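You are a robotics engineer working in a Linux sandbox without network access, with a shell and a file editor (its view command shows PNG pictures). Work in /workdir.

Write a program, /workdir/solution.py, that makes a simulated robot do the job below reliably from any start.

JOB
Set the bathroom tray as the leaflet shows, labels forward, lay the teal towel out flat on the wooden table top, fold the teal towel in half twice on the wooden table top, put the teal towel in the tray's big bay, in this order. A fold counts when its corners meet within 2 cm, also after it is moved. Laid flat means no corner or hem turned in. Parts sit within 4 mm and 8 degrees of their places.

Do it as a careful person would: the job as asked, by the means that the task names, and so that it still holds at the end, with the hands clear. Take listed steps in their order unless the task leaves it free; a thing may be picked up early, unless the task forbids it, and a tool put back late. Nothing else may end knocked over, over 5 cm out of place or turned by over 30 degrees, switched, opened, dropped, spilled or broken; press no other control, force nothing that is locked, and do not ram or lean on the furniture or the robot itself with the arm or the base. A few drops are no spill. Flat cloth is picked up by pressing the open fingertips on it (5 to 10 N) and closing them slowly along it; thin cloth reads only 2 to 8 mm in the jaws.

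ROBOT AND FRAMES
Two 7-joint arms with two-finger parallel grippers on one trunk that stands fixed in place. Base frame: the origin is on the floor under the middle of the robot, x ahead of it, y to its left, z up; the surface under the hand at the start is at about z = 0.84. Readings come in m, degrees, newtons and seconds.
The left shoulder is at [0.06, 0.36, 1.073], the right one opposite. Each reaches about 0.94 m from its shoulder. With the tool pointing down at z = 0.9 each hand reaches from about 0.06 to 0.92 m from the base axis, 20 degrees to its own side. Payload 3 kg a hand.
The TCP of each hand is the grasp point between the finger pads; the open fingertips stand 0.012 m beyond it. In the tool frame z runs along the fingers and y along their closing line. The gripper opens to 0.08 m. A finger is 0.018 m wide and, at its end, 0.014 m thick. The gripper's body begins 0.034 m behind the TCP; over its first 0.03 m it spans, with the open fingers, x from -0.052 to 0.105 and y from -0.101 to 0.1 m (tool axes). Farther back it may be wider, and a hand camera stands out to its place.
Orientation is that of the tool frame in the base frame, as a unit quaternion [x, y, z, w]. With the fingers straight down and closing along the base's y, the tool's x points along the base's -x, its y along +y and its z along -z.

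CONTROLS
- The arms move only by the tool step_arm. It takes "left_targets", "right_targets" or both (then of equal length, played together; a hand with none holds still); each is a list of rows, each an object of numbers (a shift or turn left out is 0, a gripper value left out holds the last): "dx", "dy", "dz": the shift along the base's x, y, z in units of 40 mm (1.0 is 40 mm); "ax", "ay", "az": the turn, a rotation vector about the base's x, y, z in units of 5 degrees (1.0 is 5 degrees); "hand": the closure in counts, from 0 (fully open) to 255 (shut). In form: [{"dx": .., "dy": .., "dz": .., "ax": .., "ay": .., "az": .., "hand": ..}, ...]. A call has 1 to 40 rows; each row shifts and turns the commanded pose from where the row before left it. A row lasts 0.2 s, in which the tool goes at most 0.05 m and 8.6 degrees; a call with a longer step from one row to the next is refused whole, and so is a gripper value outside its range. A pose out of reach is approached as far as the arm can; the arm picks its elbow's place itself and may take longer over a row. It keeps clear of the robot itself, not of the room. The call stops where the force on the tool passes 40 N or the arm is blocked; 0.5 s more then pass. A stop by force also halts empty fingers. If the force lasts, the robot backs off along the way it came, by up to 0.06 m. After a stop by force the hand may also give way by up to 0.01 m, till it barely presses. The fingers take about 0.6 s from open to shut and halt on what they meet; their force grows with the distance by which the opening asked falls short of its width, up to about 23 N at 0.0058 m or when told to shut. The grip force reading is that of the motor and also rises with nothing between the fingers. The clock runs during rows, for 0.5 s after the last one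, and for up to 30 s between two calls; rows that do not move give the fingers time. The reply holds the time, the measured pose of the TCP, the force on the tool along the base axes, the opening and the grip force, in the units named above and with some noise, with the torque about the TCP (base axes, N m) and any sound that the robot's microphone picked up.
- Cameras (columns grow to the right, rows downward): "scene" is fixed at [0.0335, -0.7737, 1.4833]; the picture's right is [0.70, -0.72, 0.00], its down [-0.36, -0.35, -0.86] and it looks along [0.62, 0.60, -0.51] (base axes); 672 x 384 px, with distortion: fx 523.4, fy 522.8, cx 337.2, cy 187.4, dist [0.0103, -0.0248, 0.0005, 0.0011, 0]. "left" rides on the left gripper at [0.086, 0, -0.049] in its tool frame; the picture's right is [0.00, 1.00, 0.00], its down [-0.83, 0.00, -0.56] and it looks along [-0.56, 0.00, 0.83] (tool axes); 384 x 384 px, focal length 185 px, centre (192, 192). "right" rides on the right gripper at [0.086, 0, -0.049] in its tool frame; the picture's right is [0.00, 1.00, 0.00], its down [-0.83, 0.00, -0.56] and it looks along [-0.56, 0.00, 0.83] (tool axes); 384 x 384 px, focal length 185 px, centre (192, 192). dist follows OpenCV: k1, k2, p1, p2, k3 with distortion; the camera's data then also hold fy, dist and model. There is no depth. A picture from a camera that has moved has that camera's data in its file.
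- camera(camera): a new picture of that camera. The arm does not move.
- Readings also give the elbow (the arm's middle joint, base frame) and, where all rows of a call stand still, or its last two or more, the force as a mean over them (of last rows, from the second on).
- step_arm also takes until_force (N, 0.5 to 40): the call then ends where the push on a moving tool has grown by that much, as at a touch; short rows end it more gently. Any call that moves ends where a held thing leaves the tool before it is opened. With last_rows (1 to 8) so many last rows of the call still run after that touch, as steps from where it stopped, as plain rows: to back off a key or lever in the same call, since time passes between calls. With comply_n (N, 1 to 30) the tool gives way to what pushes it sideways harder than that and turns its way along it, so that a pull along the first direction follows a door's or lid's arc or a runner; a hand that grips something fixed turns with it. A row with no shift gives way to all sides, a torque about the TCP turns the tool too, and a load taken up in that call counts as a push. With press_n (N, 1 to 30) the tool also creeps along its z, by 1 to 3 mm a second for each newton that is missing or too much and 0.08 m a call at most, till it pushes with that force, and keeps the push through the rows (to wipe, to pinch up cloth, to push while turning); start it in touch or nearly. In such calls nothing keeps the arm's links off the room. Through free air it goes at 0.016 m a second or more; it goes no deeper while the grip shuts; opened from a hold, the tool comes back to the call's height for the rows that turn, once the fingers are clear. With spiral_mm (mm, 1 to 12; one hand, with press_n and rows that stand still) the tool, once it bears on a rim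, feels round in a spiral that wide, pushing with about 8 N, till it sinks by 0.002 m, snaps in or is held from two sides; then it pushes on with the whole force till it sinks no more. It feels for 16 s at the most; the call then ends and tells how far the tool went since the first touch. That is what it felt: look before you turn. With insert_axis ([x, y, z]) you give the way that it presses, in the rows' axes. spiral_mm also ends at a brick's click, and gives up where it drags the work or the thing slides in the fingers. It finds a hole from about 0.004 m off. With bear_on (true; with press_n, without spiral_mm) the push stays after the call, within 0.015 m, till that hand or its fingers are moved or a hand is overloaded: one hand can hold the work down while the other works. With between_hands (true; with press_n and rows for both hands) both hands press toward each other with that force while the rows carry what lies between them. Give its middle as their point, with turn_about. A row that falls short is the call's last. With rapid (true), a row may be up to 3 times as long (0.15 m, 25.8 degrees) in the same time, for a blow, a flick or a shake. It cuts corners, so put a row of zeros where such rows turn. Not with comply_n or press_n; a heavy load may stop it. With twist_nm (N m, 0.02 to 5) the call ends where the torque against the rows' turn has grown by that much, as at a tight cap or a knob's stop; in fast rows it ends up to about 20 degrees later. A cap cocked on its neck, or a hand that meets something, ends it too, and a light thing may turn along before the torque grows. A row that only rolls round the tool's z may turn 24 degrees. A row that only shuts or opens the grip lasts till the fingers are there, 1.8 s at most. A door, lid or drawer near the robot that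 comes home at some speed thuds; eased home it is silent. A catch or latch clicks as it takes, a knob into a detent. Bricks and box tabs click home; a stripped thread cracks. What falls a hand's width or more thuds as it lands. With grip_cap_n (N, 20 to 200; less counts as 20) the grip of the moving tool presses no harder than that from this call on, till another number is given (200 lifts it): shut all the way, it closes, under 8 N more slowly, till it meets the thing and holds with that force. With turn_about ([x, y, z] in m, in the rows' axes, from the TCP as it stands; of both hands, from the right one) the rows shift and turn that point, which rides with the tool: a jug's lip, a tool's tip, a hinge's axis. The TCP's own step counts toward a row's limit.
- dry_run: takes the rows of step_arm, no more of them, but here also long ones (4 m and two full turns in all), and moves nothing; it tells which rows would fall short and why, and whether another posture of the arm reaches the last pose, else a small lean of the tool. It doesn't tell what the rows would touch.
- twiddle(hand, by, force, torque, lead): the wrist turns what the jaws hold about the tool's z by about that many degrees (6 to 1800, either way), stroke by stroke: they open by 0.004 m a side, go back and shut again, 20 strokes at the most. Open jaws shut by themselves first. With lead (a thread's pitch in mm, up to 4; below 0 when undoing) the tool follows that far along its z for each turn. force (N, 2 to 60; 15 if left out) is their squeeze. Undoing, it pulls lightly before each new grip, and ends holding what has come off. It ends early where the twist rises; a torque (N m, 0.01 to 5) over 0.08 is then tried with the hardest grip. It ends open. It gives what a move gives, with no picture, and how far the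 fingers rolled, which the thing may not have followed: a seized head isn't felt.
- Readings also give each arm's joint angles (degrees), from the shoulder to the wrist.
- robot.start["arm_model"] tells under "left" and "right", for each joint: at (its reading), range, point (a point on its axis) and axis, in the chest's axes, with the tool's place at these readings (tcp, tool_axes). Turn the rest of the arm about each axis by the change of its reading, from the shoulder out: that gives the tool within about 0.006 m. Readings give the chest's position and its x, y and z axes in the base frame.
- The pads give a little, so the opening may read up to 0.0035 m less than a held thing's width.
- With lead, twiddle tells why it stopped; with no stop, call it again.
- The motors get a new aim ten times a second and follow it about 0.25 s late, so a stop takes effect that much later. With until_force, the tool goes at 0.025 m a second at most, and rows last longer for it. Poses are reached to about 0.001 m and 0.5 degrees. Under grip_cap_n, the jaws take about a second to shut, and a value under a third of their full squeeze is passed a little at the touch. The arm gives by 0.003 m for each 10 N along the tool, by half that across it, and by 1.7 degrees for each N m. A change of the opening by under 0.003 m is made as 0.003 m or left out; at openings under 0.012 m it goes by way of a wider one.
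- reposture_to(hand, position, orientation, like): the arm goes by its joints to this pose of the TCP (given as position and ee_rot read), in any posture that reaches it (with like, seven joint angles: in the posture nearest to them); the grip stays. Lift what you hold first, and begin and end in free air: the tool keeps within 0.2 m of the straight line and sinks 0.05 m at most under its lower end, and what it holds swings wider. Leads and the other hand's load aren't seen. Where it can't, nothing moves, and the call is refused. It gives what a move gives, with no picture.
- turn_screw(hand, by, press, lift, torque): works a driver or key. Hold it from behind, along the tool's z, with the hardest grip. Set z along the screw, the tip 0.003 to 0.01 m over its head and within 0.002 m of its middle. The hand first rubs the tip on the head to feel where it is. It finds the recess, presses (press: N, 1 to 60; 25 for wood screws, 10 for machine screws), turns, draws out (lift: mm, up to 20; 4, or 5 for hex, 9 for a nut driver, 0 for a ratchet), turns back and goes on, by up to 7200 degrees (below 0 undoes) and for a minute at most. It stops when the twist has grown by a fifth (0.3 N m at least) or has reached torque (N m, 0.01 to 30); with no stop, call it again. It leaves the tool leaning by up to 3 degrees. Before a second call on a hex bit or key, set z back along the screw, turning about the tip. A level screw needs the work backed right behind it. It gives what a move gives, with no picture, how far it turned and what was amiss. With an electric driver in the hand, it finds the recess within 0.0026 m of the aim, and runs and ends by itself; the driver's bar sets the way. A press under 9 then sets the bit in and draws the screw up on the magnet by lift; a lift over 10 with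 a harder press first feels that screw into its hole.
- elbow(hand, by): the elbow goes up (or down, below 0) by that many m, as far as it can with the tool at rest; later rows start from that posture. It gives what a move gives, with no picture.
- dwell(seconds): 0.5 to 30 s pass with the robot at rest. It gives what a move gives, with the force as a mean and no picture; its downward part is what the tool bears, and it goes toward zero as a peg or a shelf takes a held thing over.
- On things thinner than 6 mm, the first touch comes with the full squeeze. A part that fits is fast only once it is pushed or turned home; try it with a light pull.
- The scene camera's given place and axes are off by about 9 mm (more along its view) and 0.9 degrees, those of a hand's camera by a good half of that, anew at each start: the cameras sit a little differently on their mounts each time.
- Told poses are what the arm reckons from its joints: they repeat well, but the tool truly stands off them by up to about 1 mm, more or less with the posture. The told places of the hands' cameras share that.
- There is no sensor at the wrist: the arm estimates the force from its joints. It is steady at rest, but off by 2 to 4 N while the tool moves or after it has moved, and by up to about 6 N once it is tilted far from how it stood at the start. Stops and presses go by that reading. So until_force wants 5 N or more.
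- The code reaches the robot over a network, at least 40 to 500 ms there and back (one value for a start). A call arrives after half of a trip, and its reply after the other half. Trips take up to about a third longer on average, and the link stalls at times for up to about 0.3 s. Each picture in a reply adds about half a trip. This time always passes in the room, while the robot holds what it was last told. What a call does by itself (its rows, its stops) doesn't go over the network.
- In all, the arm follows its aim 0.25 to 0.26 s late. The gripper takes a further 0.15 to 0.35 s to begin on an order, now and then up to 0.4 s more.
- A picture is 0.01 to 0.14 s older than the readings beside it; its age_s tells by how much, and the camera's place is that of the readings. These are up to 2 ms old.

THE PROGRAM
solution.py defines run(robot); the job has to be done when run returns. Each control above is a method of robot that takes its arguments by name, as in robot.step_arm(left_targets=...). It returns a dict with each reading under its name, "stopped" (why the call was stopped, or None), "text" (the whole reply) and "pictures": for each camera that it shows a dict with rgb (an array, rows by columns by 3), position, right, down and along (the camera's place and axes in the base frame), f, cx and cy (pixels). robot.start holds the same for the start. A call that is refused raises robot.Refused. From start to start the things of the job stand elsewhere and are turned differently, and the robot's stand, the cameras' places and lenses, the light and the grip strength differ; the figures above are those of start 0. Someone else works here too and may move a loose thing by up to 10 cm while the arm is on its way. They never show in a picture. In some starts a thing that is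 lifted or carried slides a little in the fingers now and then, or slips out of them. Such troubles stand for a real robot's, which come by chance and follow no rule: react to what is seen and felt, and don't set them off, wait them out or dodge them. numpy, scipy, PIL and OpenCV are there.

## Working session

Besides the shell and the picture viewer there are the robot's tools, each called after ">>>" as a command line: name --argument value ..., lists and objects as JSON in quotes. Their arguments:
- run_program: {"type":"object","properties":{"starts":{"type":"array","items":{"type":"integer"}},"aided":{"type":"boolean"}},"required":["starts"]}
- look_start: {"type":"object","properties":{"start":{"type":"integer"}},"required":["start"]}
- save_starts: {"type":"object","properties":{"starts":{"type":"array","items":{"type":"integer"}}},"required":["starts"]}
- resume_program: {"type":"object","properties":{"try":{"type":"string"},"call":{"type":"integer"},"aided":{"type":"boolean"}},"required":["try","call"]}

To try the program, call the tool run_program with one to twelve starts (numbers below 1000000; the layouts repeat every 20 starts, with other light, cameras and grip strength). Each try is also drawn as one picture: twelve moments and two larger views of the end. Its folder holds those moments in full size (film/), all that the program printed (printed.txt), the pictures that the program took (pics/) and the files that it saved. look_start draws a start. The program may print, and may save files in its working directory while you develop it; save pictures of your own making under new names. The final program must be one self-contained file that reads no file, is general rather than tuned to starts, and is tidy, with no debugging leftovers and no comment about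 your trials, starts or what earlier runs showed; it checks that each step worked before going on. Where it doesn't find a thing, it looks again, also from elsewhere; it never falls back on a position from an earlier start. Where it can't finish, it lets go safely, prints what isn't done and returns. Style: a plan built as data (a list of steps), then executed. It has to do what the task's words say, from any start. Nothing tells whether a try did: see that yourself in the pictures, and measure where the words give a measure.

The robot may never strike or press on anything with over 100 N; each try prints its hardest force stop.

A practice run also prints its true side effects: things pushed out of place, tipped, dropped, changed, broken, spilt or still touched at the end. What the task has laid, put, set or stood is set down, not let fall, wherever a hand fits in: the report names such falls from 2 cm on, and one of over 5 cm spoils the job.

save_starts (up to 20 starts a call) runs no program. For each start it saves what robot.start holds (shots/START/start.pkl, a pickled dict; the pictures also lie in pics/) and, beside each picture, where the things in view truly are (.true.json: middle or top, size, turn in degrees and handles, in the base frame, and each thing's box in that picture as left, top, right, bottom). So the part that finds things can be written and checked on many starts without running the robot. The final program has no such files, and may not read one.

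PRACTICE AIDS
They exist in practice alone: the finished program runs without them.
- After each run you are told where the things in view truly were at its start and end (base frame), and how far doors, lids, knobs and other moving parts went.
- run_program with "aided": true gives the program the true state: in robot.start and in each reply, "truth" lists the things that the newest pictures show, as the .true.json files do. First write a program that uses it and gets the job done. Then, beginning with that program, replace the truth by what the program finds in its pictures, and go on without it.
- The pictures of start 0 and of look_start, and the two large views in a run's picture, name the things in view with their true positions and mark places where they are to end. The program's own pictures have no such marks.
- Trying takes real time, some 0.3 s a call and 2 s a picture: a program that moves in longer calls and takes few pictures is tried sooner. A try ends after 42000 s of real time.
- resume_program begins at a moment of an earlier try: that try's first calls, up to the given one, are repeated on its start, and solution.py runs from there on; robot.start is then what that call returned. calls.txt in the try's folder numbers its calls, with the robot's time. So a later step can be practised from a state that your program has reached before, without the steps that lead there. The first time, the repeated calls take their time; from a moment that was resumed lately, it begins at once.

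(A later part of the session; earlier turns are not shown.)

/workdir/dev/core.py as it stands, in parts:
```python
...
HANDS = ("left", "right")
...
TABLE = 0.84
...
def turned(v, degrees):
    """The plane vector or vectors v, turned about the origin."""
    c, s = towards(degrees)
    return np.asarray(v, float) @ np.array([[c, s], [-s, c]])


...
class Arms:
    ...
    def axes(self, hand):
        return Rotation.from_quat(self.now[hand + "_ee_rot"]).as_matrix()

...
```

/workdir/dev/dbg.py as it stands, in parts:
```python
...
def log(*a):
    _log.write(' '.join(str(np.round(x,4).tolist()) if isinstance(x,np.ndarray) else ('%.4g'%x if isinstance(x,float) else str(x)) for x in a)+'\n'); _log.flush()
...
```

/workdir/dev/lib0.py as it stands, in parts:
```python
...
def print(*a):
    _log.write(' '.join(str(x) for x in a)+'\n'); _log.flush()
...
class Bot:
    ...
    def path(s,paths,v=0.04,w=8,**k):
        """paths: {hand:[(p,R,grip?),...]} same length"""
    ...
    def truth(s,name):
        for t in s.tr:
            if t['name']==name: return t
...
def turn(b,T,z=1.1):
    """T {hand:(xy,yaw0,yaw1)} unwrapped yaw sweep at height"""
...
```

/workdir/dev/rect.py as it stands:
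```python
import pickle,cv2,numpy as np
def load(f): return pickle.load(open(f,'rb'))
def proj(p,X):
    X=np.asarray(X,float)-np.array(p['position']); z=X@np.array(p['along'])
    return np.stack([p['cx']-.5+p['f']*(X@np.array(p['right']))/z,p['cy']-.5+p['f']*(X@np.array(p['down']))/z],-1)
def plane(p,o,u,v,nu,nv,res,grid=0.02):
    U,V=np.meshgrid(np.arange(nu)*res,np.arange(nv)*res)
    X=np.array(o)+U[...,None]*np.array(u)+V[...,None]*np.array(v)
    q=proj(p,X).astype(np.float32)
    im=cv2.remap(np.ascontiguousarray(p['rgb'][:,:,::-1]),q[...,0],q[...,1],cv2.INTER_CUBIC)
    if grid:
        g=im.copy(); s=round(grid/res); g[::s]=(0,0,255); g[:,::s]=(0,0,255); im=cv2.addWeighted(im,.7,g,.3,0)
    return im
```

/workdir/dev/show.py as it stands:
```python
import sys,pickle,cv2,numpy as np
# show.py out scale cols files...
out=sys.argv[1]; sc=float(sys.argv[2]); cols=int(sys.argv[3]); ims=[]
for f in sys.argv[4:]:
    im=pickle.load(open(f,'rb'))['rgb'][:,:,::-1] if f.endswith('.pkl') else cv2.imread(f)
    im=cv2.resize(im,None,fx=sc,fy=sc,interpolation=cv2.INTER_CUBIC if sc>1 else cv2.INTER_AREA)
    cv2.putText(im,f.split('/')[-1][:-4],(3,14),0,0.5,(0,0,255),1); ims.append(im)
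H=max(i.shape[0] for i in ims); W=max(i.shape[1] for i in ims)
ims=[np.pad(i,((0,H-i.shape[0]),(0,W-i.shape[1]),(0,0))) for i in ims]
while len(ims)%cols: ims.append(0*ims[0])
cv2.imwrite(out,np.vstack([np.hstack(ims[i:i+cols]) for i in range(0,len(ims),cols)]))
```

View /workdir/v/a.png

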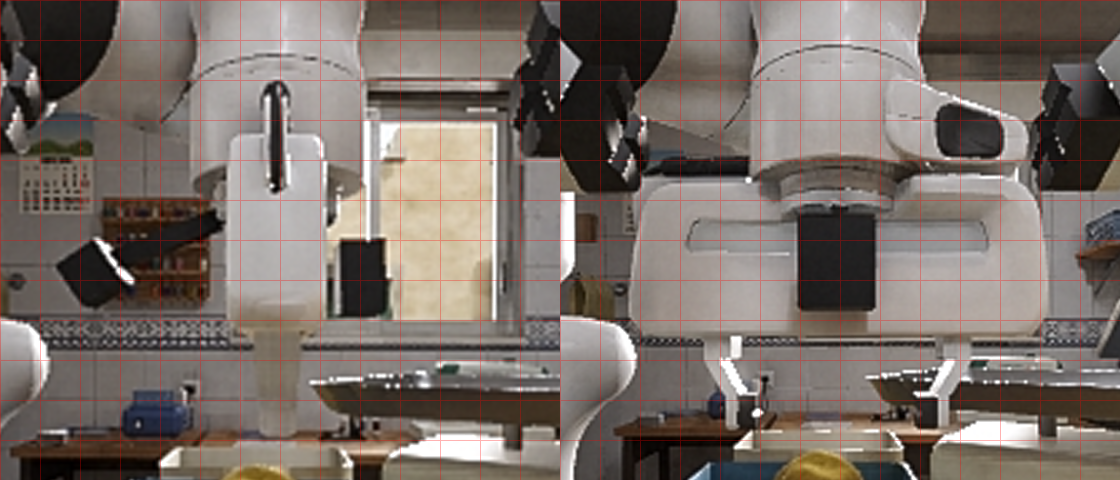

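```bash
cd /workdir && python3 - <<'E'
import sys; sys.path.insert(0,'dev')
from rect import *
ims=[]
for f in ['017_start101/L0','017_start101/R2','017_start166/L0']:
    p=load('runs/%s.pkl'%f); T=np.array(p['truth']['wooden bathroom tray']['centre']); print(T,p['truth']['laundry scale'],p['truth']['laundry scale pan'])
    ims.append(plane(p,[T[0]+0.5,T[1]+0.6,1.04],[0,-1,0],[-1,0,0],400,350,0.002,0.1))
    ims.append(cv2.resize(p['rgb'][::-1,::-1,::-1],(350,350)))
cv2.imwrite('v/a.png',np.vstack([np.hstack(ims[i:i+2]) for i in (0,2,4)]))
E
```

```text
Traceback (most recent call last):
  File "<stdin>", line 5, in <module>
KeyError: 'laundry scale'
```

View /workdir/v/a.png

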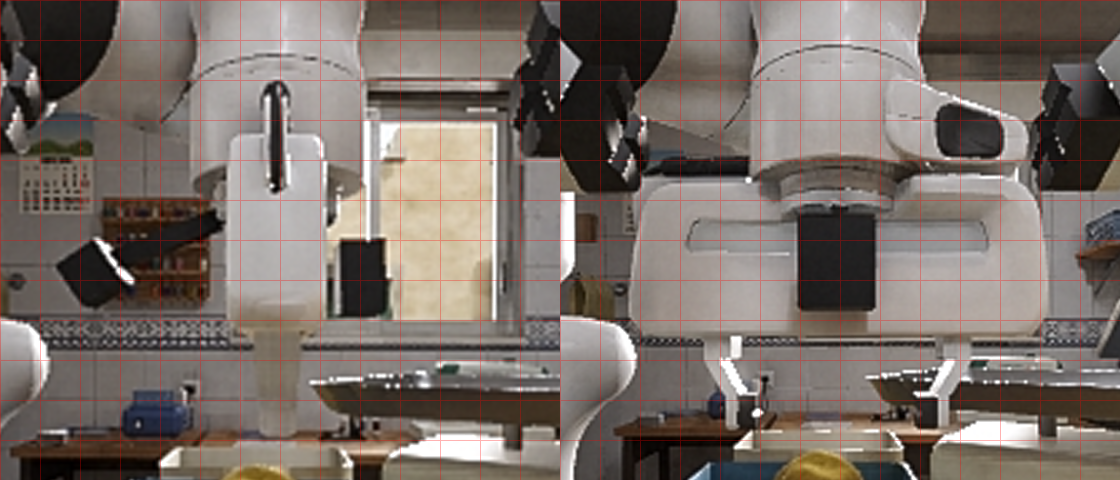

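```bash
cd /workdir && python3 - <<'E'
import sys,json; sys.path.insert(0,'dev')
from rect import *
ims=[]
for f in ['017_start101/L0','017_start101/R2','017_start166/R2']:
    p=load('runs/%s.pkl'%f); T=np.array(p['truth']['wooden bathroom tray']['centre']); print(T,p['truth'].get('laundry scale'),p['truth'].get('laundry scale pan'))
    ims.append(plane(p,[T[0]+0.5,T[1]+0.6,1.04],[0,-1,0],[-1,0,0],400,350,0.002,0.1))
    ims.append(cv2.resize(p['rgb'][::-1,::-1,::-1],(350,350)))
cv2.imwrite('v/a.png',np.vstack([np.hstack(ims[i:i+2]) for i in (0,2,4)]))
E
python3 dev/show.py v/b.png 1.8 1 shots/0/pics/000_scene.png
```

```text
[0.455 0.01  0.855] None {'name': 'laundry scale pan', 'centre': [0.72, 0.28, 1.035], 'moves': 'slides', 'axis': [0.0, 0.0, -1.0], 'now': 0.0003, 'shut_open': [0.0, 0.03]}
[0.455 0.01  0.855] {'name': 'laundry scale', 'centre': [0.686, 0.321, 0.915], 'size': [0.2, 0.228, 0.15], 'yaw': -120.0, 'tilt': 0, 'foot_top_z': [0.84, 0.99]} {'name': 'laundry scale pan', 'centre': [0.689, 0.319, 1.035], 'moves': 'slides', 'axis': [0.0, 0.0, -1.0], 'now': 0.0003, 'shut_open': [0.0, 0.03]}
[0.505 0.06  0.855] {'name': 'laundry scale', 'centre': [0.766, 0.33, 0.915], 'size': [0.2, 0.228, 0.15], 'yaw': -90.0, 'tilt': 0, 'foot_top_z': [0.84, 0.99]} {'name': 'laundry scale pan', 'centre': [0.77, 0.33, 1.035], 'moves': 'slides', 'axis': [0.0, 0.0, -1.0], 'now': 0.0003, 'shut_open': [0.0, 0.03]}
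```

View /workdir/v/a.png

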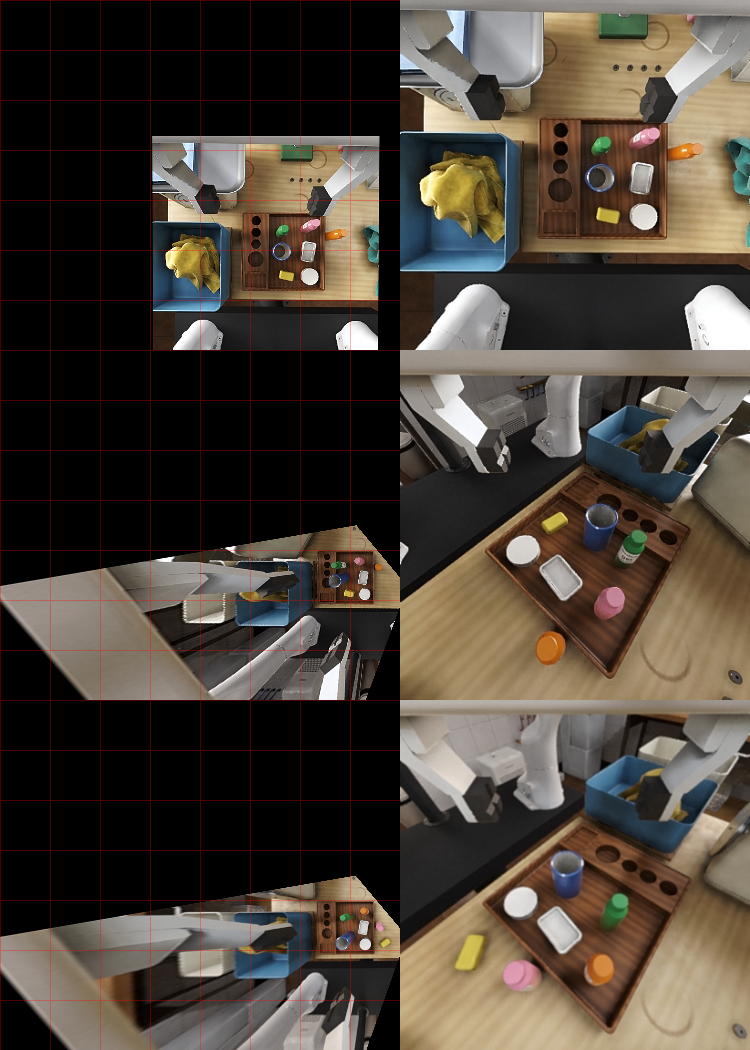

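View /workdir/v/b.png

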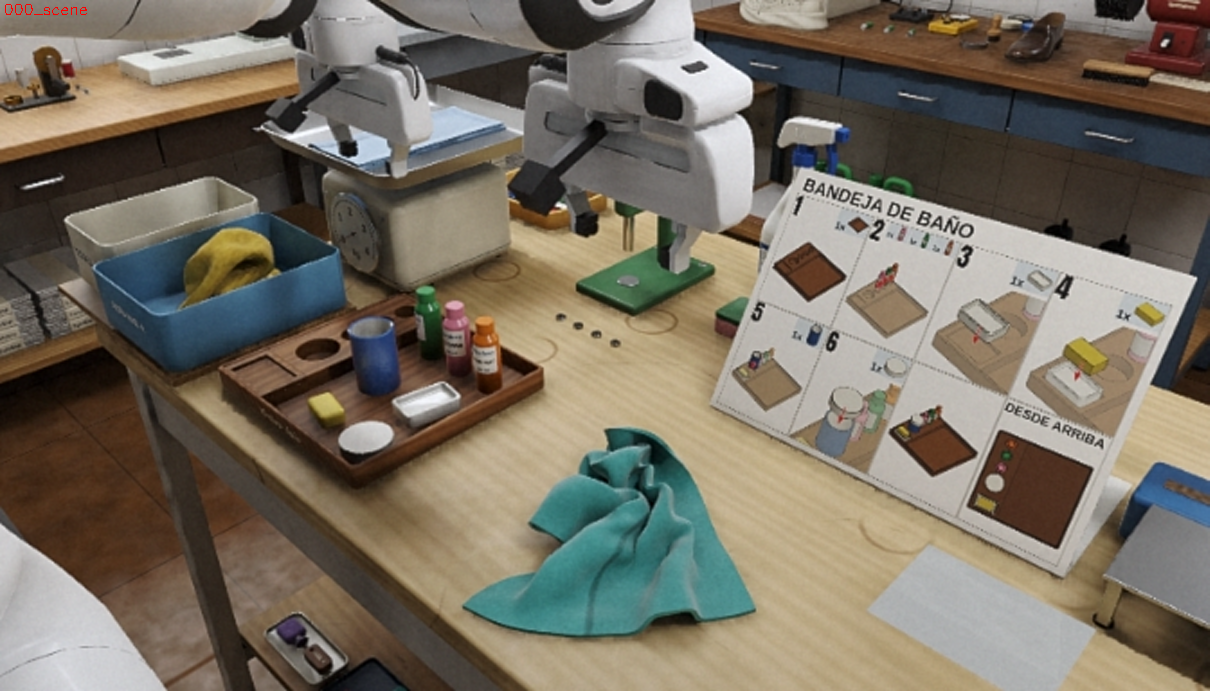

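```bash
cd /workdir && python3 - <<'E'
import sys,json; sys.path.insert(0,'dev')
from rect import *
rows=[]
for z in (1.035,1.055):
  ims=[]
  for s in (101,166,187,230):
    p=load('runs/017_start%d/L0.pkl'%s); T=np.array(p['truth']['wooden bathroom tray']['centre']); print(s,T,np.round(np.array(p['position'])-T,3))
    ims.append(plane(p,[T[0]+0.24,T[1]+0.24,z],[0,-1,0],[-1,0,0],320,320,0.0005,0.02))
  rows.append(np.hstack(ims))
cv2.imwrite('v/a.png',np.vstack(rows))
E
ls runs/017_start101; head -c 1500 runs/017_start101/calls.txt
```

```text
101 [0.455 0.01  0.855] [0.001 0.071 0.403]
166 [0.505 0.06  0.855] [-0.049  0.021  0.403]
187 [ 0.555 -0.04   0.855] [-0.1    0.121  0.403]
230 [0.505 0.16  0.855] [-0.049 -0.081  0.403]
101 [0.455 0.01  0.855] [0.001 0.071 0.403]
166 [0.505 0.06  0.855] [-0.049  0.021  0.403]
187 [ 0.555 -0.04   0.855] [-0.1    0.121  0.403]
230 [0.505 0.16  0.855] [-0.049 -0.081  0.403]
H0.pkl
H1.pkl
H2.pkl
H3.pkl
H4.pkl
H5.pkl
H6.pkl
H7.pkl
L0.pkl
L1.pkl
L2.pkl
L3.pkl
R0.pkl
R1.pkl
R2.pkl
R3.pkl
S0.pkl
S1.pkl
S1l.pkl
S2.pkl
calls.txt
film
film.png
log.txt
pics
printed.txt
solution.py
1 1.2 s step_arm
2 2.3 s step_arm
3 2.6 s camera
4 3.2 s camera
5 5.5 s step_arm
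6 7.3 s step_arm
7 7.7 s camera
8 9.9 s step_arm
9 11.0 s step_arm
10 11.3 s camera
11 13.3 s step_arm
12 14.4 s step_arm
13 14.7 s camera
14 16.4 s step_arm
15 17.4 s step_arm
16 17.7 s camera
17 19.8 s step_arm
18 20.8 s step_arm
19 21.1 s camera
20 23.0 s step_arm
21 24.1 s step_arm
22 24.4 s camera
23 27.8 s step_arm
24 28.8 s step_arm
25 29.3 s camera
26 31.2 s step_arm
27 32.3 s step_arm
28 33.9 s step_arm
29 35.0 s step_arm
30 35.3 s camera
31 37.4 s step_arm
32 38.5 s step_arm
33 38.8 s camera
34 41.2 s step_arm
35 42.2 s step_arm
36 42.5 s camera
37 44.5 s step_arm
38 45.5 s step_arm
39 45.9 s camera
40 48.0 s step_arm
41 49.8 s step_arm
42 50.1 s camera
43 51.7 s step_arm
44 52.7 s step_arm
45 53.1 s camera
46 55.8 s step_arm
47 57.6 s step_arm
48 58.0 s camera
49 61.0 s step_arm
50 62.8 s step_arm
51 63.1 s camera
52 65.0 s step_arm
53 65.3 s camera
54 65.8 s camera
55 67.1 s step_arm
56 68.2 s step_arm
57 70.0 s step_arm
58 71.0 s step_arm
59 71.3 s camera
```

View /workdir/v/a.png

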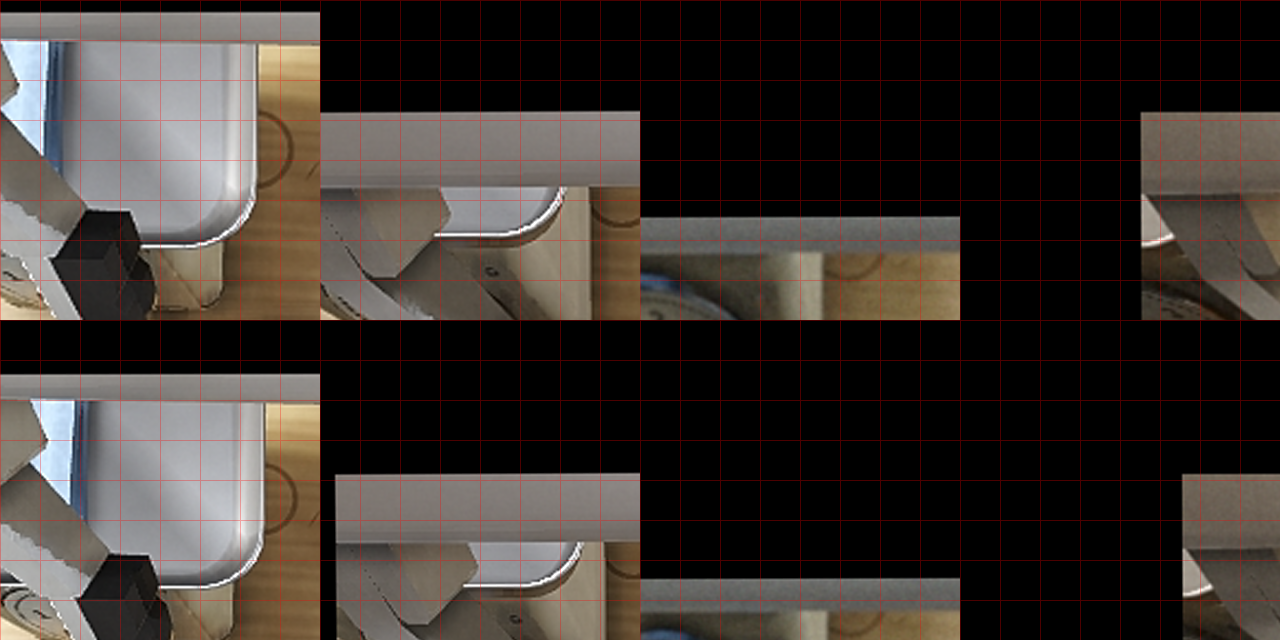

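```bash
cd /workdir
python3 dev/show.py v/a.png 1.7 3 runs/017_start101/{L1,L2,H3}.pkl runs/017_start209/{L1,L3,H3}.pkl
```

```text
(no output)
```

View /workdir/v/a.png

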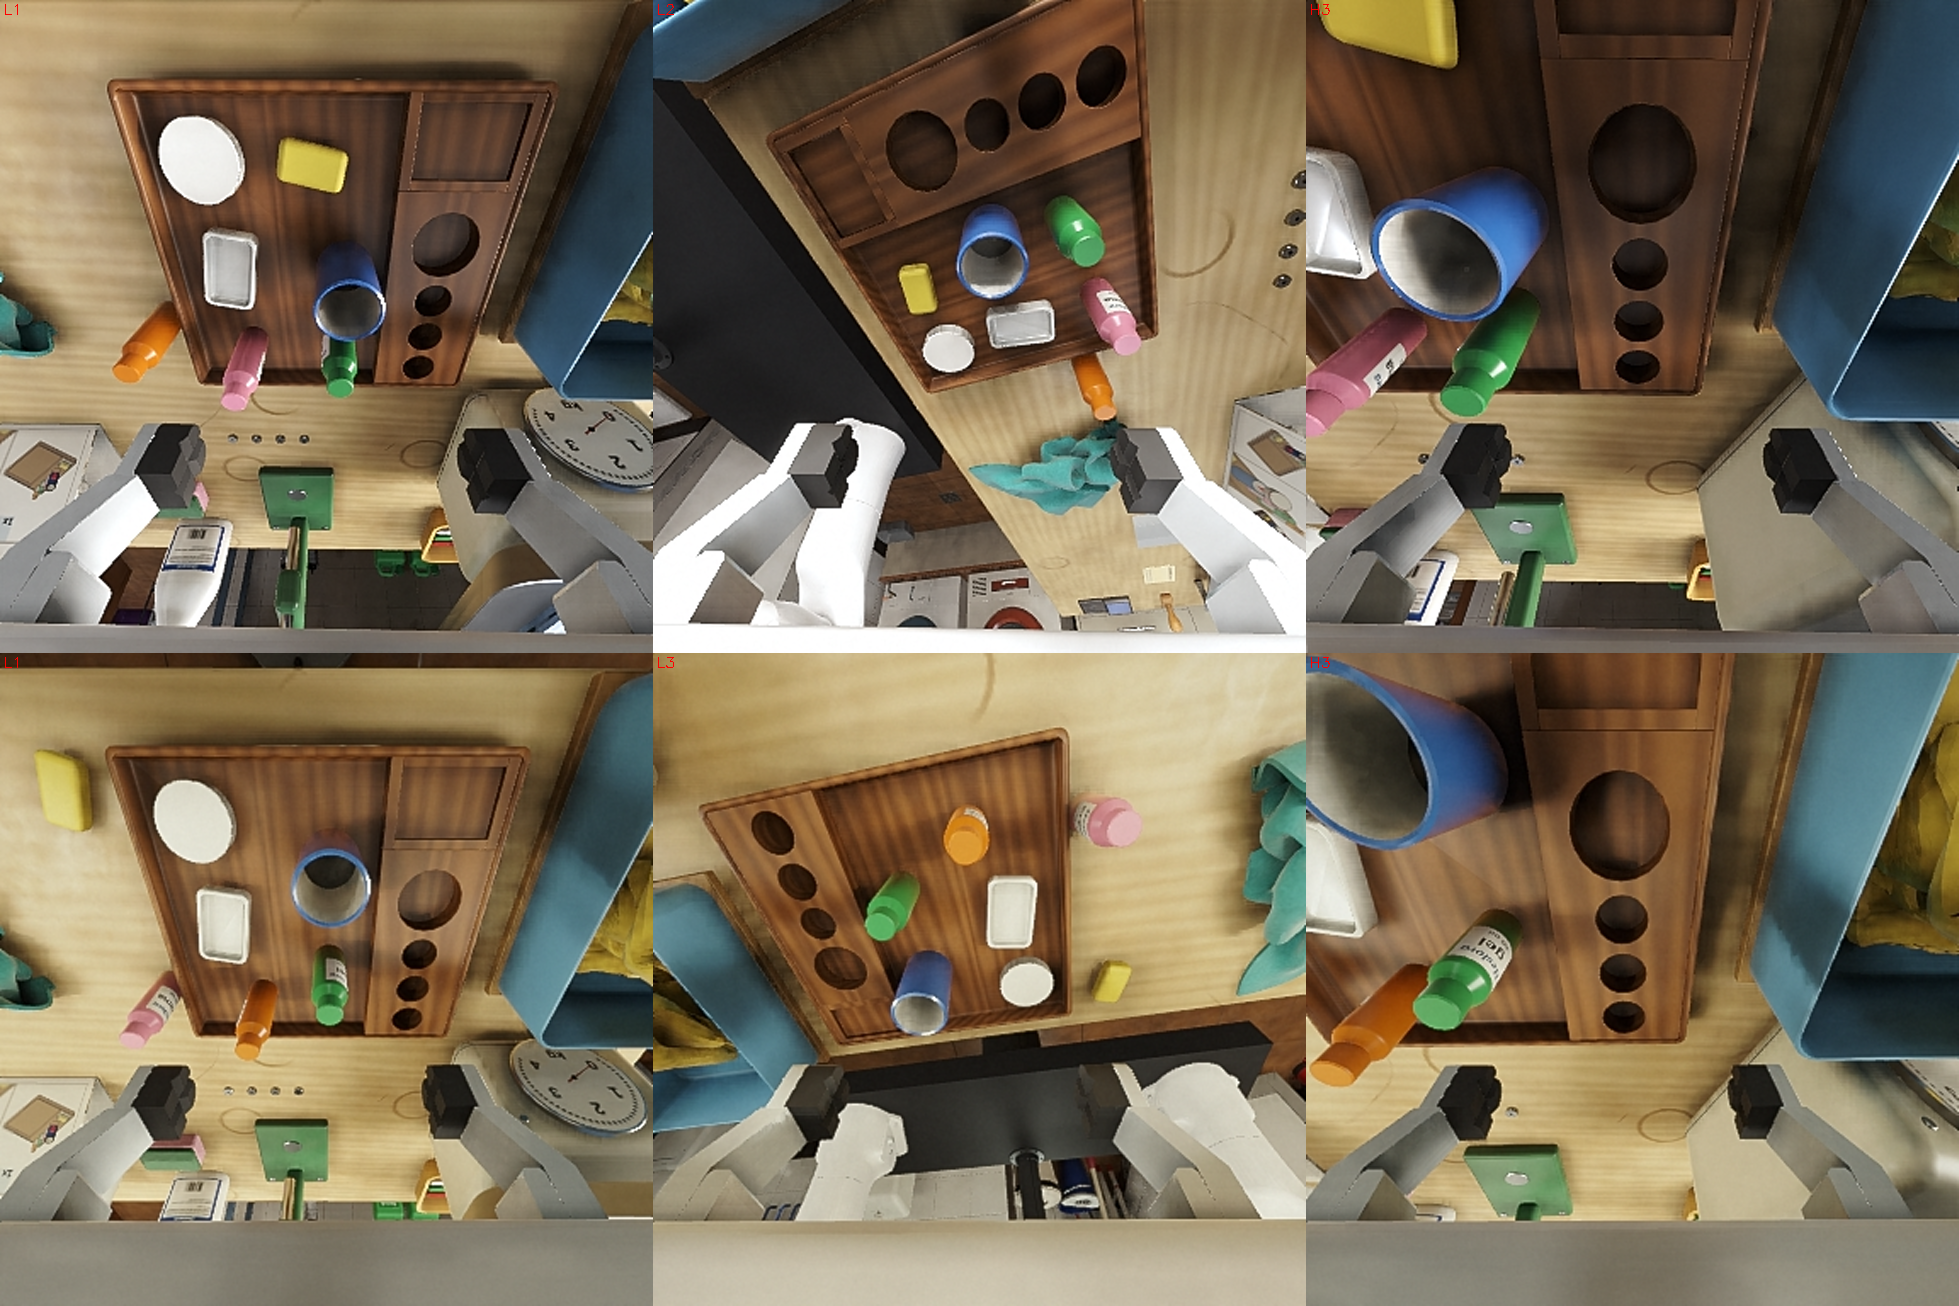

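```bash
cd /workdir && cat > dev/see.py <<'E'


def disc(radius, corners=32):
    angles = np.arange(corners) * 2 * np.pi / corners
    return radius * np.c_[np.cos(angles), np.sin(angles)]


def slab(length, width, rounding=0.002):
    """The outline of a rectangle with rounded corners."""
    arc = turned(disc(rounding, 16), 11.25)
    return arc + np.sign(arc) * [length / 2 - rounding, width / 2 - rounding]


def solid(*levels):
    """The corners of a convex body that has these outlines at these heights."""
    return np.vstack([np.c_[outline, np.full(len(outline), z)] for outline, z in levels])


def placed(points, place):
    """The points of a thing that stands at this place: x, y, z and turn."""
    return np.c_[turned(points[:, :2], place[3]), points[:, 2]] + place[:3]


class View:
    """A picture of a hand's camera, with the pose of that hand and the error of the camera's mount."""

    def __init__(self, picture, tcp, tool, opening, mount):
        self.rgb = picture["rgb"].astype(np.float32)
        self.focal = picture["f"]
        self.centre = np.array([picture["cx"], picture["cy"]]) - 0.5
        self.told_origin = np.array(picture["position"], float)
        self.told_axes = np.array([picture["right"], picture["down"], picture["along"]], float).T
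        self.tcp, self.tool = np.array(tcp, float), tool
        self.set_mount(mount)
        self.free = ~self.hand_mask(opening)

    def set_mount(self, mount):
        self.origin = self.told_origin + self.told_axes @ mount[:3]
        self.axes = self.told_axes @ Rotation.from_rotvec(mount[3:]).as_matrix()

    def pixels(self, points):
        local = (points - self.origin) @ self.axes
        return self.centre + self.focal * local[..., :2] / np.maximum(local[..., 2:], 1e-3)

    def points(self, pixels, z):
        """Where the rays of these pixels meet the level z."""
        flat = (np.asarray(pixels, float) - self.centre) / self.focal
        rays = np.concatenate([flat, np.ones_like(flat[..., :1])], -1) @ self.axes.T
        return self.origin + rays * (z - self.origin[2]) / np.minimum(rays[..., 2:], -1e-3)

    def mask(self, *solids):
        covered = np.zeros(self.rgb.shape[:2], np.uint8)
        for corners in solids:
            hull = cv2.convexHull(np.clip(self.pixels(corners), -1e4, 1e4).astype(np.float32))
            cv2.fillConvexPoly(covered, np.round(hull * 16).astype(np.int32), 1, shift=4)
        return covered > 0

    def hand_mask(self, opening):
        tip = slab(0.024, 0.021) + [0.0, opening / 2 + 0.007]
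        root = slab(0.030, 0.026) + [0.0, opening / 2 + 0.020]
        fingers = [solid((tip, 0.014), (tip, -0.010)), solid((tip, 0.0), (root, -0.020), (root, -0.036))]
        parts = fingers + [f * [1, -1, 1] for f in fingers] + [solid((slab(0.05, 0.22), -0.030), (slab(0.05, 0.22), -0.07))]
        return self.mask(*(self.tcp + part @ self.tool.T for part in parts))

    def sample(self, image, pixels):
        """The image at these pixels; not a number outside it."""
        pixels = np.asarray(pixels, np.float32)
        return cv2.remap(image.astype(np.float32), pixels[..., 0], pixels[..., 1], cv2.INTER_LINEAR,
                         borderValue=(math.nan,) * 3)

    def outline(self, solids, spacing=3.0):
        """Points of the solids that lie on their joint silhouette, and its outward normals in the picture."""
        flats = [self.pixels(corners).astype(np.float32) for corners in solids]
        hulls = [cv2.convexHull(flat, returnPoints=False)[:, 0] for flat in flats]
        points, normals = [], []
        for corners, flat, hull in zip(solids, flats, hulls):
            sides = flat[np.roll(hull, -1)] - flat[hull]
            lengths = np.maximum(np.linalg.norm(sides, axis=1), 1e-6)
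            ends = np.cumsum(lengths)
            stops = np.linspace(0.0, ends[-1], int(np.clip(ends[-1] / spacing, 12, 300)), endpoint=False)
            k = np.searchsorted(ends, stops)
            share = (1.0 - (ends[k] - stops) / lengths[k])[:, None]
            near, far = hull[k], np.roll(hull, -1)[k]
            depth = np.maximum((corners - self.origin) @ self.axes[:, 2], 1e-3)[:, None]
            share = share * depth[near] / (share * depth[near] + (1 - share) * depth[far])
            spots = corners[near] * (1 - share) + corners[far] * share
            bare = np.ones(len(spots), bool)
            for other, other_hull in zip(flats, hulls):
                if other is not flat:
                    bare &= [cv2.pointPolygonTest(other[other_hull], tuple(p), True) < -1.0 for p in self.pixels(spots)]
            points.append(spots[bare])
            normals.append((sides[k][:, ::-1] * [1, -1] / lengths[k, None])[bare])
        return np.vstack(points), np.vstack(normals)

    def edges(self, image, points, normals, reach):
        """Near each point, the pixel where the image falls most steeply along the normal, and that fall."""
        steps = np.arange(-reach - 1.5, reach + 1.6, 0.5)
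        start = self.pixels(points)
        line = start[:, None] + steps[:, None] * normals[:, None]
        aside = normals[:, None, ::-1] * [1, -1]
        profile = sum(self.sample(image, line + k * aside) for k in (-1, 0, 1)) / 3
        fall = profile[:, :-4] - profile[:, 4:]
        seen = np.isfinite(fall).all(1)
        fall = np.nan_to_num(fall)
        best = np.argmax(fall[:, 1:-1] * (1.0 - 0.3 * (steps[3:-3] / reach) ** 2), 1) + 1
        before, peak, after = (fall[np.arange(len(best)), best + k] for k in (-1, 0, 1))
        nudge = np.clip(0.5 * (after - before) / np.maximum(2 * peak - before - after, 1e-6), -1, 1)
        return start + (steps[best + 2] + 0.5 * nudge)[:, None] * normals, np.where(seen, np.maximum(peak, 0.0), 0.0), seen
E
cat > dev/vt.py <<'E'
import sys,pickle,glob
exec(open('/workdir/dev/core.py').read()); exec(open('/workdir/dev/see.py').read())
STARTS=(101,123,166,187,209,230,251,273)
def load(s,tag,mount=np.zeros(6),run='017'):
    p=pickle.load(open(f'/workdir/runs/{run}_start{s}/{tag}.pkl','rb')); v=View(p,p['tcp'],p['axes'],p['width'],mount); v.truth=p['truth']; return v
def grid(ims,cols,out='/workdir/v/a.png'):
    H=max(i.shape[0] for i in ims); W=max(i.shape[1] for i in ims)
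    ims=[np.pad(i,((0,H-i.shape[0]),(0,W-i.shape[1]),(0,0))) for i in ims]
    while len(ims)%cols: ims.append(0*ims[0])
    cv2.imwrite(out,np.vstack([np.hstack(ims[i:i+cols]) for i in range(0,len(ims),cols)]))
def draw(v,sc,*sets,crop=None):
    im=cv2.resize(np.clip(v.rgb[:,:,::-1],0,255).astype(np.uint8),None,fx=sc,fy=sc,interpolation=cv2.INTER_CUBIC)
    for px,col in sets:
        for q in px:
            if np.all(np.abs(q)<2000): cv2.circle(im,tuple(np.round(((q+.5)*sc-.5)*16).astype(int)),12,col,-1,cv2.LINE_AA,4)
    if crop is not None:
        c,r=crop; im=cv2.getRectSubPix(im,(int(2*r*sc),)*2,tuple(map(float,(np.array(c)+.5)*sc)))
    return im
def rectify(v,o,u,w,nu,nw,res,img=None):
    U,W=np.meshgrid(np.arange(nu)*res,np.arange(nw)*res)
    X=np.array(o)+U[...,None]*np.array(u)+W[...,None]*np.array(w); q=v.pixels(X).astype(np.float32)
    return cv2.remap(np.clip(v.rgb[:,:,::-1],0,255).astype(np.uint8) if img is None else img,q[...,0],q[...,1],cv2.INTER_CUBIC)
E
cat > /tmp/t1.py <<'E'
exec(open('/workdir/dev/vt.py').read())
TAGS={'left':['L0','L1','L2','L3','H3','H1'],'right':['R1','R2','H4','H6']}
# geometry: hx0..3, hy, r_b, r_m, z_strip, L, W, ztop
G0=np.array([.110,.068,.026,-.028,.098,.017,.028,.028,.28,.30,.028])
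def model(G):
    S=[solid((disc(G[5] if i<3 else G[6])+[G[i],G[4]],G[7])) for i in range(4)]
    return S+[solid((slab(G[8],G[9],.008),0.001),(slab(G[8],G[9],.008),G[10]))]
def dark(v): return np.where(v.free,-np.log(v.rgb[...,1]+15),np.nan)
def calib(V,T,G,free=False):
    x=np.r_[np.zeros(6),T[:2],0,0,0]; I=[dark(v) for v in V]
    for reach in (10,6,4,2.5,2):
        obs=[]
        for v,im in zip(V,I):
            v.set_mount(x[:6]); pl=np.r_[x[6:8],TABLE,x[8]]
            for k,s in enumerate(model(G)):
                P,N=v.outline([placed(s,pl)],2 if k<4 else 4); q,f,seen=v.edges(im,P,N,reach); ok=f>0.12
                L=placed(P-pl[:3],[0,0,0,-pl[3]]); obs.append((v,k,L[ok],N[ok],q[ok],np.minimum(f[ok],.4)/.4))
        def res(x,split=False):
            for v in V: v.set_mount(x[:6])
            r=[w*(((v.pixels(placed(L,np.r_[x[6:8],TABLE,x[8]]))-q)*N).sum(1)+x[9+(k==4)]) for v,k,L,N,q,w in obs]
            return r if split else np.r_[np.concatenate(r),x[:3]/.005,x[3:6]/.01]
        x=optimize.least_squares(res,x,loss='cauchy',f_scale=reach/6,x_scale=[.001]*3+[.003]*3+[.001,.001,.3,1,1]).x
    r=res(x,True); return x,obs,r
if __name__=='__main__':
  np.set_printoptions(precision=2,suppress=True,linewidth=200); M={}
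  for s in STARTS:
    for h in HANDS:
        V=[load(s,t) for t in TAGS[h]]; T=np.array(V[0].truth['wooden bathroom tray']['centre'])
        x,obs,r=calib(V,T,G0); M[s,h]=x
        print(s,h,'t',x[:3]*1e3,'r',np.degrees(x[3:6]),'tray',(x[6:8]-T[:2])*1e3,x[8:],'med',np.array([np.median(np.abs(np.concatenate([a for a,o in zip(r,obs) if o[1]==k]))) for k in range(5)]))
        if s==209 and h=='left':
            grid([draw(v,2,(np.vstack([o[4] for o in obs if o[0] is v]),(0,255,0)),(np.vstack([v.pixels(placed(o[2],np.r_[x[6:8],TABLE,x[8]])) for o in obs if o[0] is v]),(255,0,255)),(np.argwhere(v.free^ndimage.binary_erosion(v.free))[::3,::-1],(0,0,255))) for v in (V[1],V[4])],2)
  pickle.dump(M,open('/tmp/M.pkl','wb'))
E
time python3 /tmp/t1.py
```

```text
101 left t [-1.16  1.86  0.9 ] r [-0.53 -0.36 -0.68] tray [0.15 1.35] [0.04 0.02 0.05] med [0.11 0.12 0.15 0.14 0.46]
101 right t [ 2.55  0.93 -7.27] r [-0.31 -0.28 -0.66] tray [0.54 0.84] [ 1.19 -0.01 -0.66] med [0.26 0.22 0.18 0.38 0.6 ]
123 left t [ 3.76  4.22 -3.13] r [ 0.07 -0.41 -0.42] tray [0.8 0.9] [ 0.18 -0.54 -0.47] med [0.15 0.19 0.18 0.19 0.29]
123 right t [  1.31   0.17 -12.23] r [-0.39 -0.06 -0.18] tray [-0.93  0.06] [ 0.06 -0.19 -0.23] med [0.14 0.1  0.12 0.18 0.19]
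166 left t [-2.47  3.47 -4.8 ] r [ 0.66  0.22 -0.18] tray [0.69 0.98] [0.02 0.11 0.17] med [0.13 0.1  0.14 0.13 0.33]
166 right t [-6.85  2.54 -3.56] r [ 0.01  0.76 -0.75] tray [-2.76  2.85] [ 1.35 -0.83 -1.17] med [0.48 0.63 0.71 0.74 0.28]
187 left t [-0.9  -3.2  -5.12] r [-0.11 -0.03 -0.18] tray [-1.16  1.78] [-0.01 -0.65 -0.75] med [0.23 0.22 0.23 0.16 0.45]
187 right t [ 5.32  8.09 -6.31] r [ 0.77  0.78 -0.21] tray [-0.31  1.85] [ 1.   -0.14 -1.38] med [0.24 0.24 0.3  0.48 0.34]
209 left t [  5.56   3.11 -11.07] r [-0.26  0.31 -0.03] tray [-1.73  0.63] [-0.02 -0.08 -0.1 ] med [0.14 0.15 0.14 0.16 0.44]
209 right t [-1.03  1.44 -6.24] r [0.51 0.25 0.28] tray [0.46 0.65] [-0.95 -0.35 -0.65] med [0.31 0.18 0.25 0.33 0.66]
230 left t [ -1.27  -1.23 -10.26] r [0.52 0.68 0.67] tray [-0.6  -1.53] [ 0.09 -0.2  -0.01] med [0.14 0.19 0.14 0.16 0.4 ]
230 right t [ 1.13  8.56 -1.78] r [ 0.53 -0.38 -0.15] tray [0.46 0.65] [ 0.61 -0.23 -2.09] med [0.29 0.28 0.41 0.6  0.32]
251 left t [ 3.27  1.68 -1.58] r [ 0.35  0.47 -0.07] tray [-0.81 -1.08] [-0.12  0.01 -0.05] med [0.13 0.14 0.12 0.14 0.42]
251 right t [ 2.36  2.54 -0.19] r [-0.09 -0.41  0.18] tray [0.69 0.4 ] [ 0.06 -0.25 -0.3 ] med [0.14 0.15 0.16 0.16 0.37]
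273 left t [ -3.38   3.59 -13.62] r [-0.04 -0.5   0.01] tray [ 0.23 -0.69] [0.03 0.14 0.25] med [0.13 0.14 0.16 0.14 0.54]
273 right t [-4.1   1.06 -2.1 ] r [ 0.55 -0.51  0.05] tray [-1.05 -0.65] [-1.47 -0.4  -1.24] med [0.31 0.25 0.24 0.41 0.74]
real	0m16.512s
user	0m31.666s
sys	0m0.144s
```

View /workdir/v/a.png

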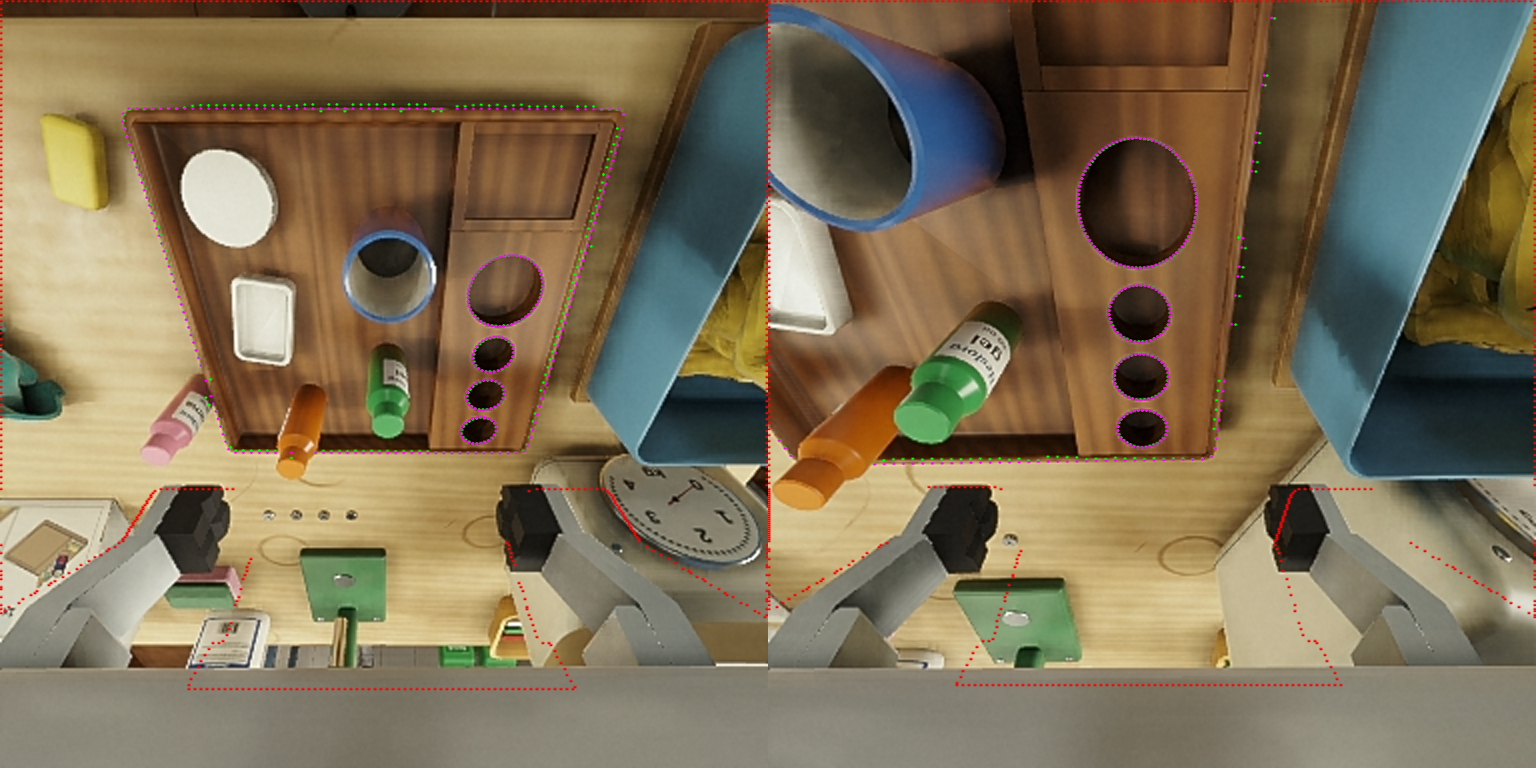

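```bash
cd /workdir && cat > /tmp/t2.py <<'E'
exec(open('/tmp/t1.py').read().split("if __name__")[0])
from scipy.sparse import lil_matrix
np.set_printoptions(precision=2,suppress=True,linewidth=200)
M=pickle.load(open('/tmp/M.pkl','rb'))
D=[]
for s in STARTS:
    V=[load(s,t,M[s,'left'][:6]) for t in ['L0','L1','L2','L3','H3','H1','H0']]; T=np.array(V[0].truth['wooden bathroom tray']['centre']); x=M[s,'left']; pl=np.r_[x[6:8],TABLE,x[8]]; obs=[]
    for v in V:
        im=dark(v); L=[];NN=[];Q=[];W=[];K=[]
        for k,sd in enumerate(model(G0)[:4]):
            P,N=v.outline([placed(sd,pl)],2); q,f,seen=v.edges(im,P,N,2.5); ok=f>0.15
            l=placed(P-pl[:3],[0,0,0,-pl[3]])[ok,:2]-[G0[k],G0[4]]; L.append(l/np.linalg.norm(l,axis=1)[:,None]); NN.append(N[ok]); Q.append(q[ok]); W.append(np.minimum(f[ok],.4)/.4); K.append(np.full(ok.sum(),k))
        obs.append((v,np.vstack(L),np.vstack(NN),np.vstack(Q),np.concatenate(W),np.concatenate(K)))
    D.append((T,obs,x))
def res(z):
    G=z[:8]; r=[]
    for i,(T,obs,_) in enumerate(D):
        x=z[8+10*i:18+10*i]
        for v,L,N,Q,W,K in obs:
            v.set_mount(x[:6]); P=np.c_[L*np.where(K<3,G[5],G[6])[:,None]+np.c_[G[K],np.full(len(K),G[4])],np.full(len(K),G[7])]
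            r.append(W*(((v.pixels(placed(P,np.r_[T[:2]+x[6:8],TABLE,x[8]]))-Q)*N).sum(1)+x[9]))
        r.append(np.r_[x[:3]/.004,x[3:6]/.009,x[6:8]/.001,x[8]/.1]*.3)
    return np.concatenate(r)
z=np.r_[G0[:8],np.concatenate([np.r_[x[:6],0,0,0,0] for T,o,x in D])]
sc=np.r_[[.001]*8,([.001]*3+[.003]*3+[.001,.001,.3,1])*8]
z=optimize.least_squares(res,z,loss='soft_l1',f_scale=.3,x_scale=sc,max_nfev=25).x
print(z[:8]*1e3, np.median(np.abs(res(z))))
for i in range(8):
    x=z[8+10*i:18+10*i]; print(STARTS[i],x[:3]*1e3,np.degrees(x[3:6]),x[6:8]*1e3,x[8:])
pickle.dump(z,open('/tmp/z.pkl','wb'))
E
time python3 /tmp/t2.py
```

```text
[109.97  67.94  25.87 -28.09  98.6   17.18  28.21  26.52] 0.12342220766442123
101 [-0.92  1.79  1.61] [-0.39 -0.42 -0.63] [0.43 1.02] [ 0.05 -0.14]
123 [ 3.98  4.06 -2.41] [ 0.19 -0.46 -0.35] [1.06 0.51] [ 0.21 -0.7 ]
166 [-2.5   3.03 -3.71] [ 0.74  0.23 -0.14] [0.9  0.46] [ 0.03 -0.09]
187 [-0.83 -3.24 -4.45] [ 0.03 -0.02 -0.22] [-0.6  1.3] [ 0.22 -0.8 ]
209 [ 5.5   3.15 -9.99] [-0.08  0.3   0.07] [-1.48  0.09] [-0.05 -0.27]
230 [-0.94 -0.81 -9.  ] [0.79 0.6  0.71] [-0.26 -2.01] [ 0.1  -0.39]
251 [ 4.01  0.28 -0.96] [ 0.27  0.39 -0.32] [-0.73 -1.32] [ 0.08 -0.16]
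273 [ -3.13   3.37 -12.56] [ 0.09 -0.54 -0.  ] [ 0.42 -1.22] [ 0.05 -0.05]
real	0m7.241s
user	0m9.196s
sys	0m0.289s
```

```bash
cd /workdir && cat > /tmp/t3.py <<'E'
exec(open('/workdir/dev/vt.py').read())
z=pickle.load(open('/tmp/z.pkl','rb')); ims=[]
for i,s in enumerate(STARTS):
    v=load(s,'L1',z[8+10*i:14+10*i])
    # plane of the fingers' camera-side faces: tool x=+0.009
    o=v.tcp+v.tool@[0.009,-0.07,0.024]
    im=rectify(v,o,v.tool[:,1],-v.tool[:,2],560,160,0.00025)
    for y in (-0.04,0.04): im[:,int(round((y+0.07)/0.00025))]=(0,0,255)
    im[48]=(0,0,255); ims.append(im)
grid(ims,2)
E
python3 /tmp/t3.py
```

```text
(no output)
```

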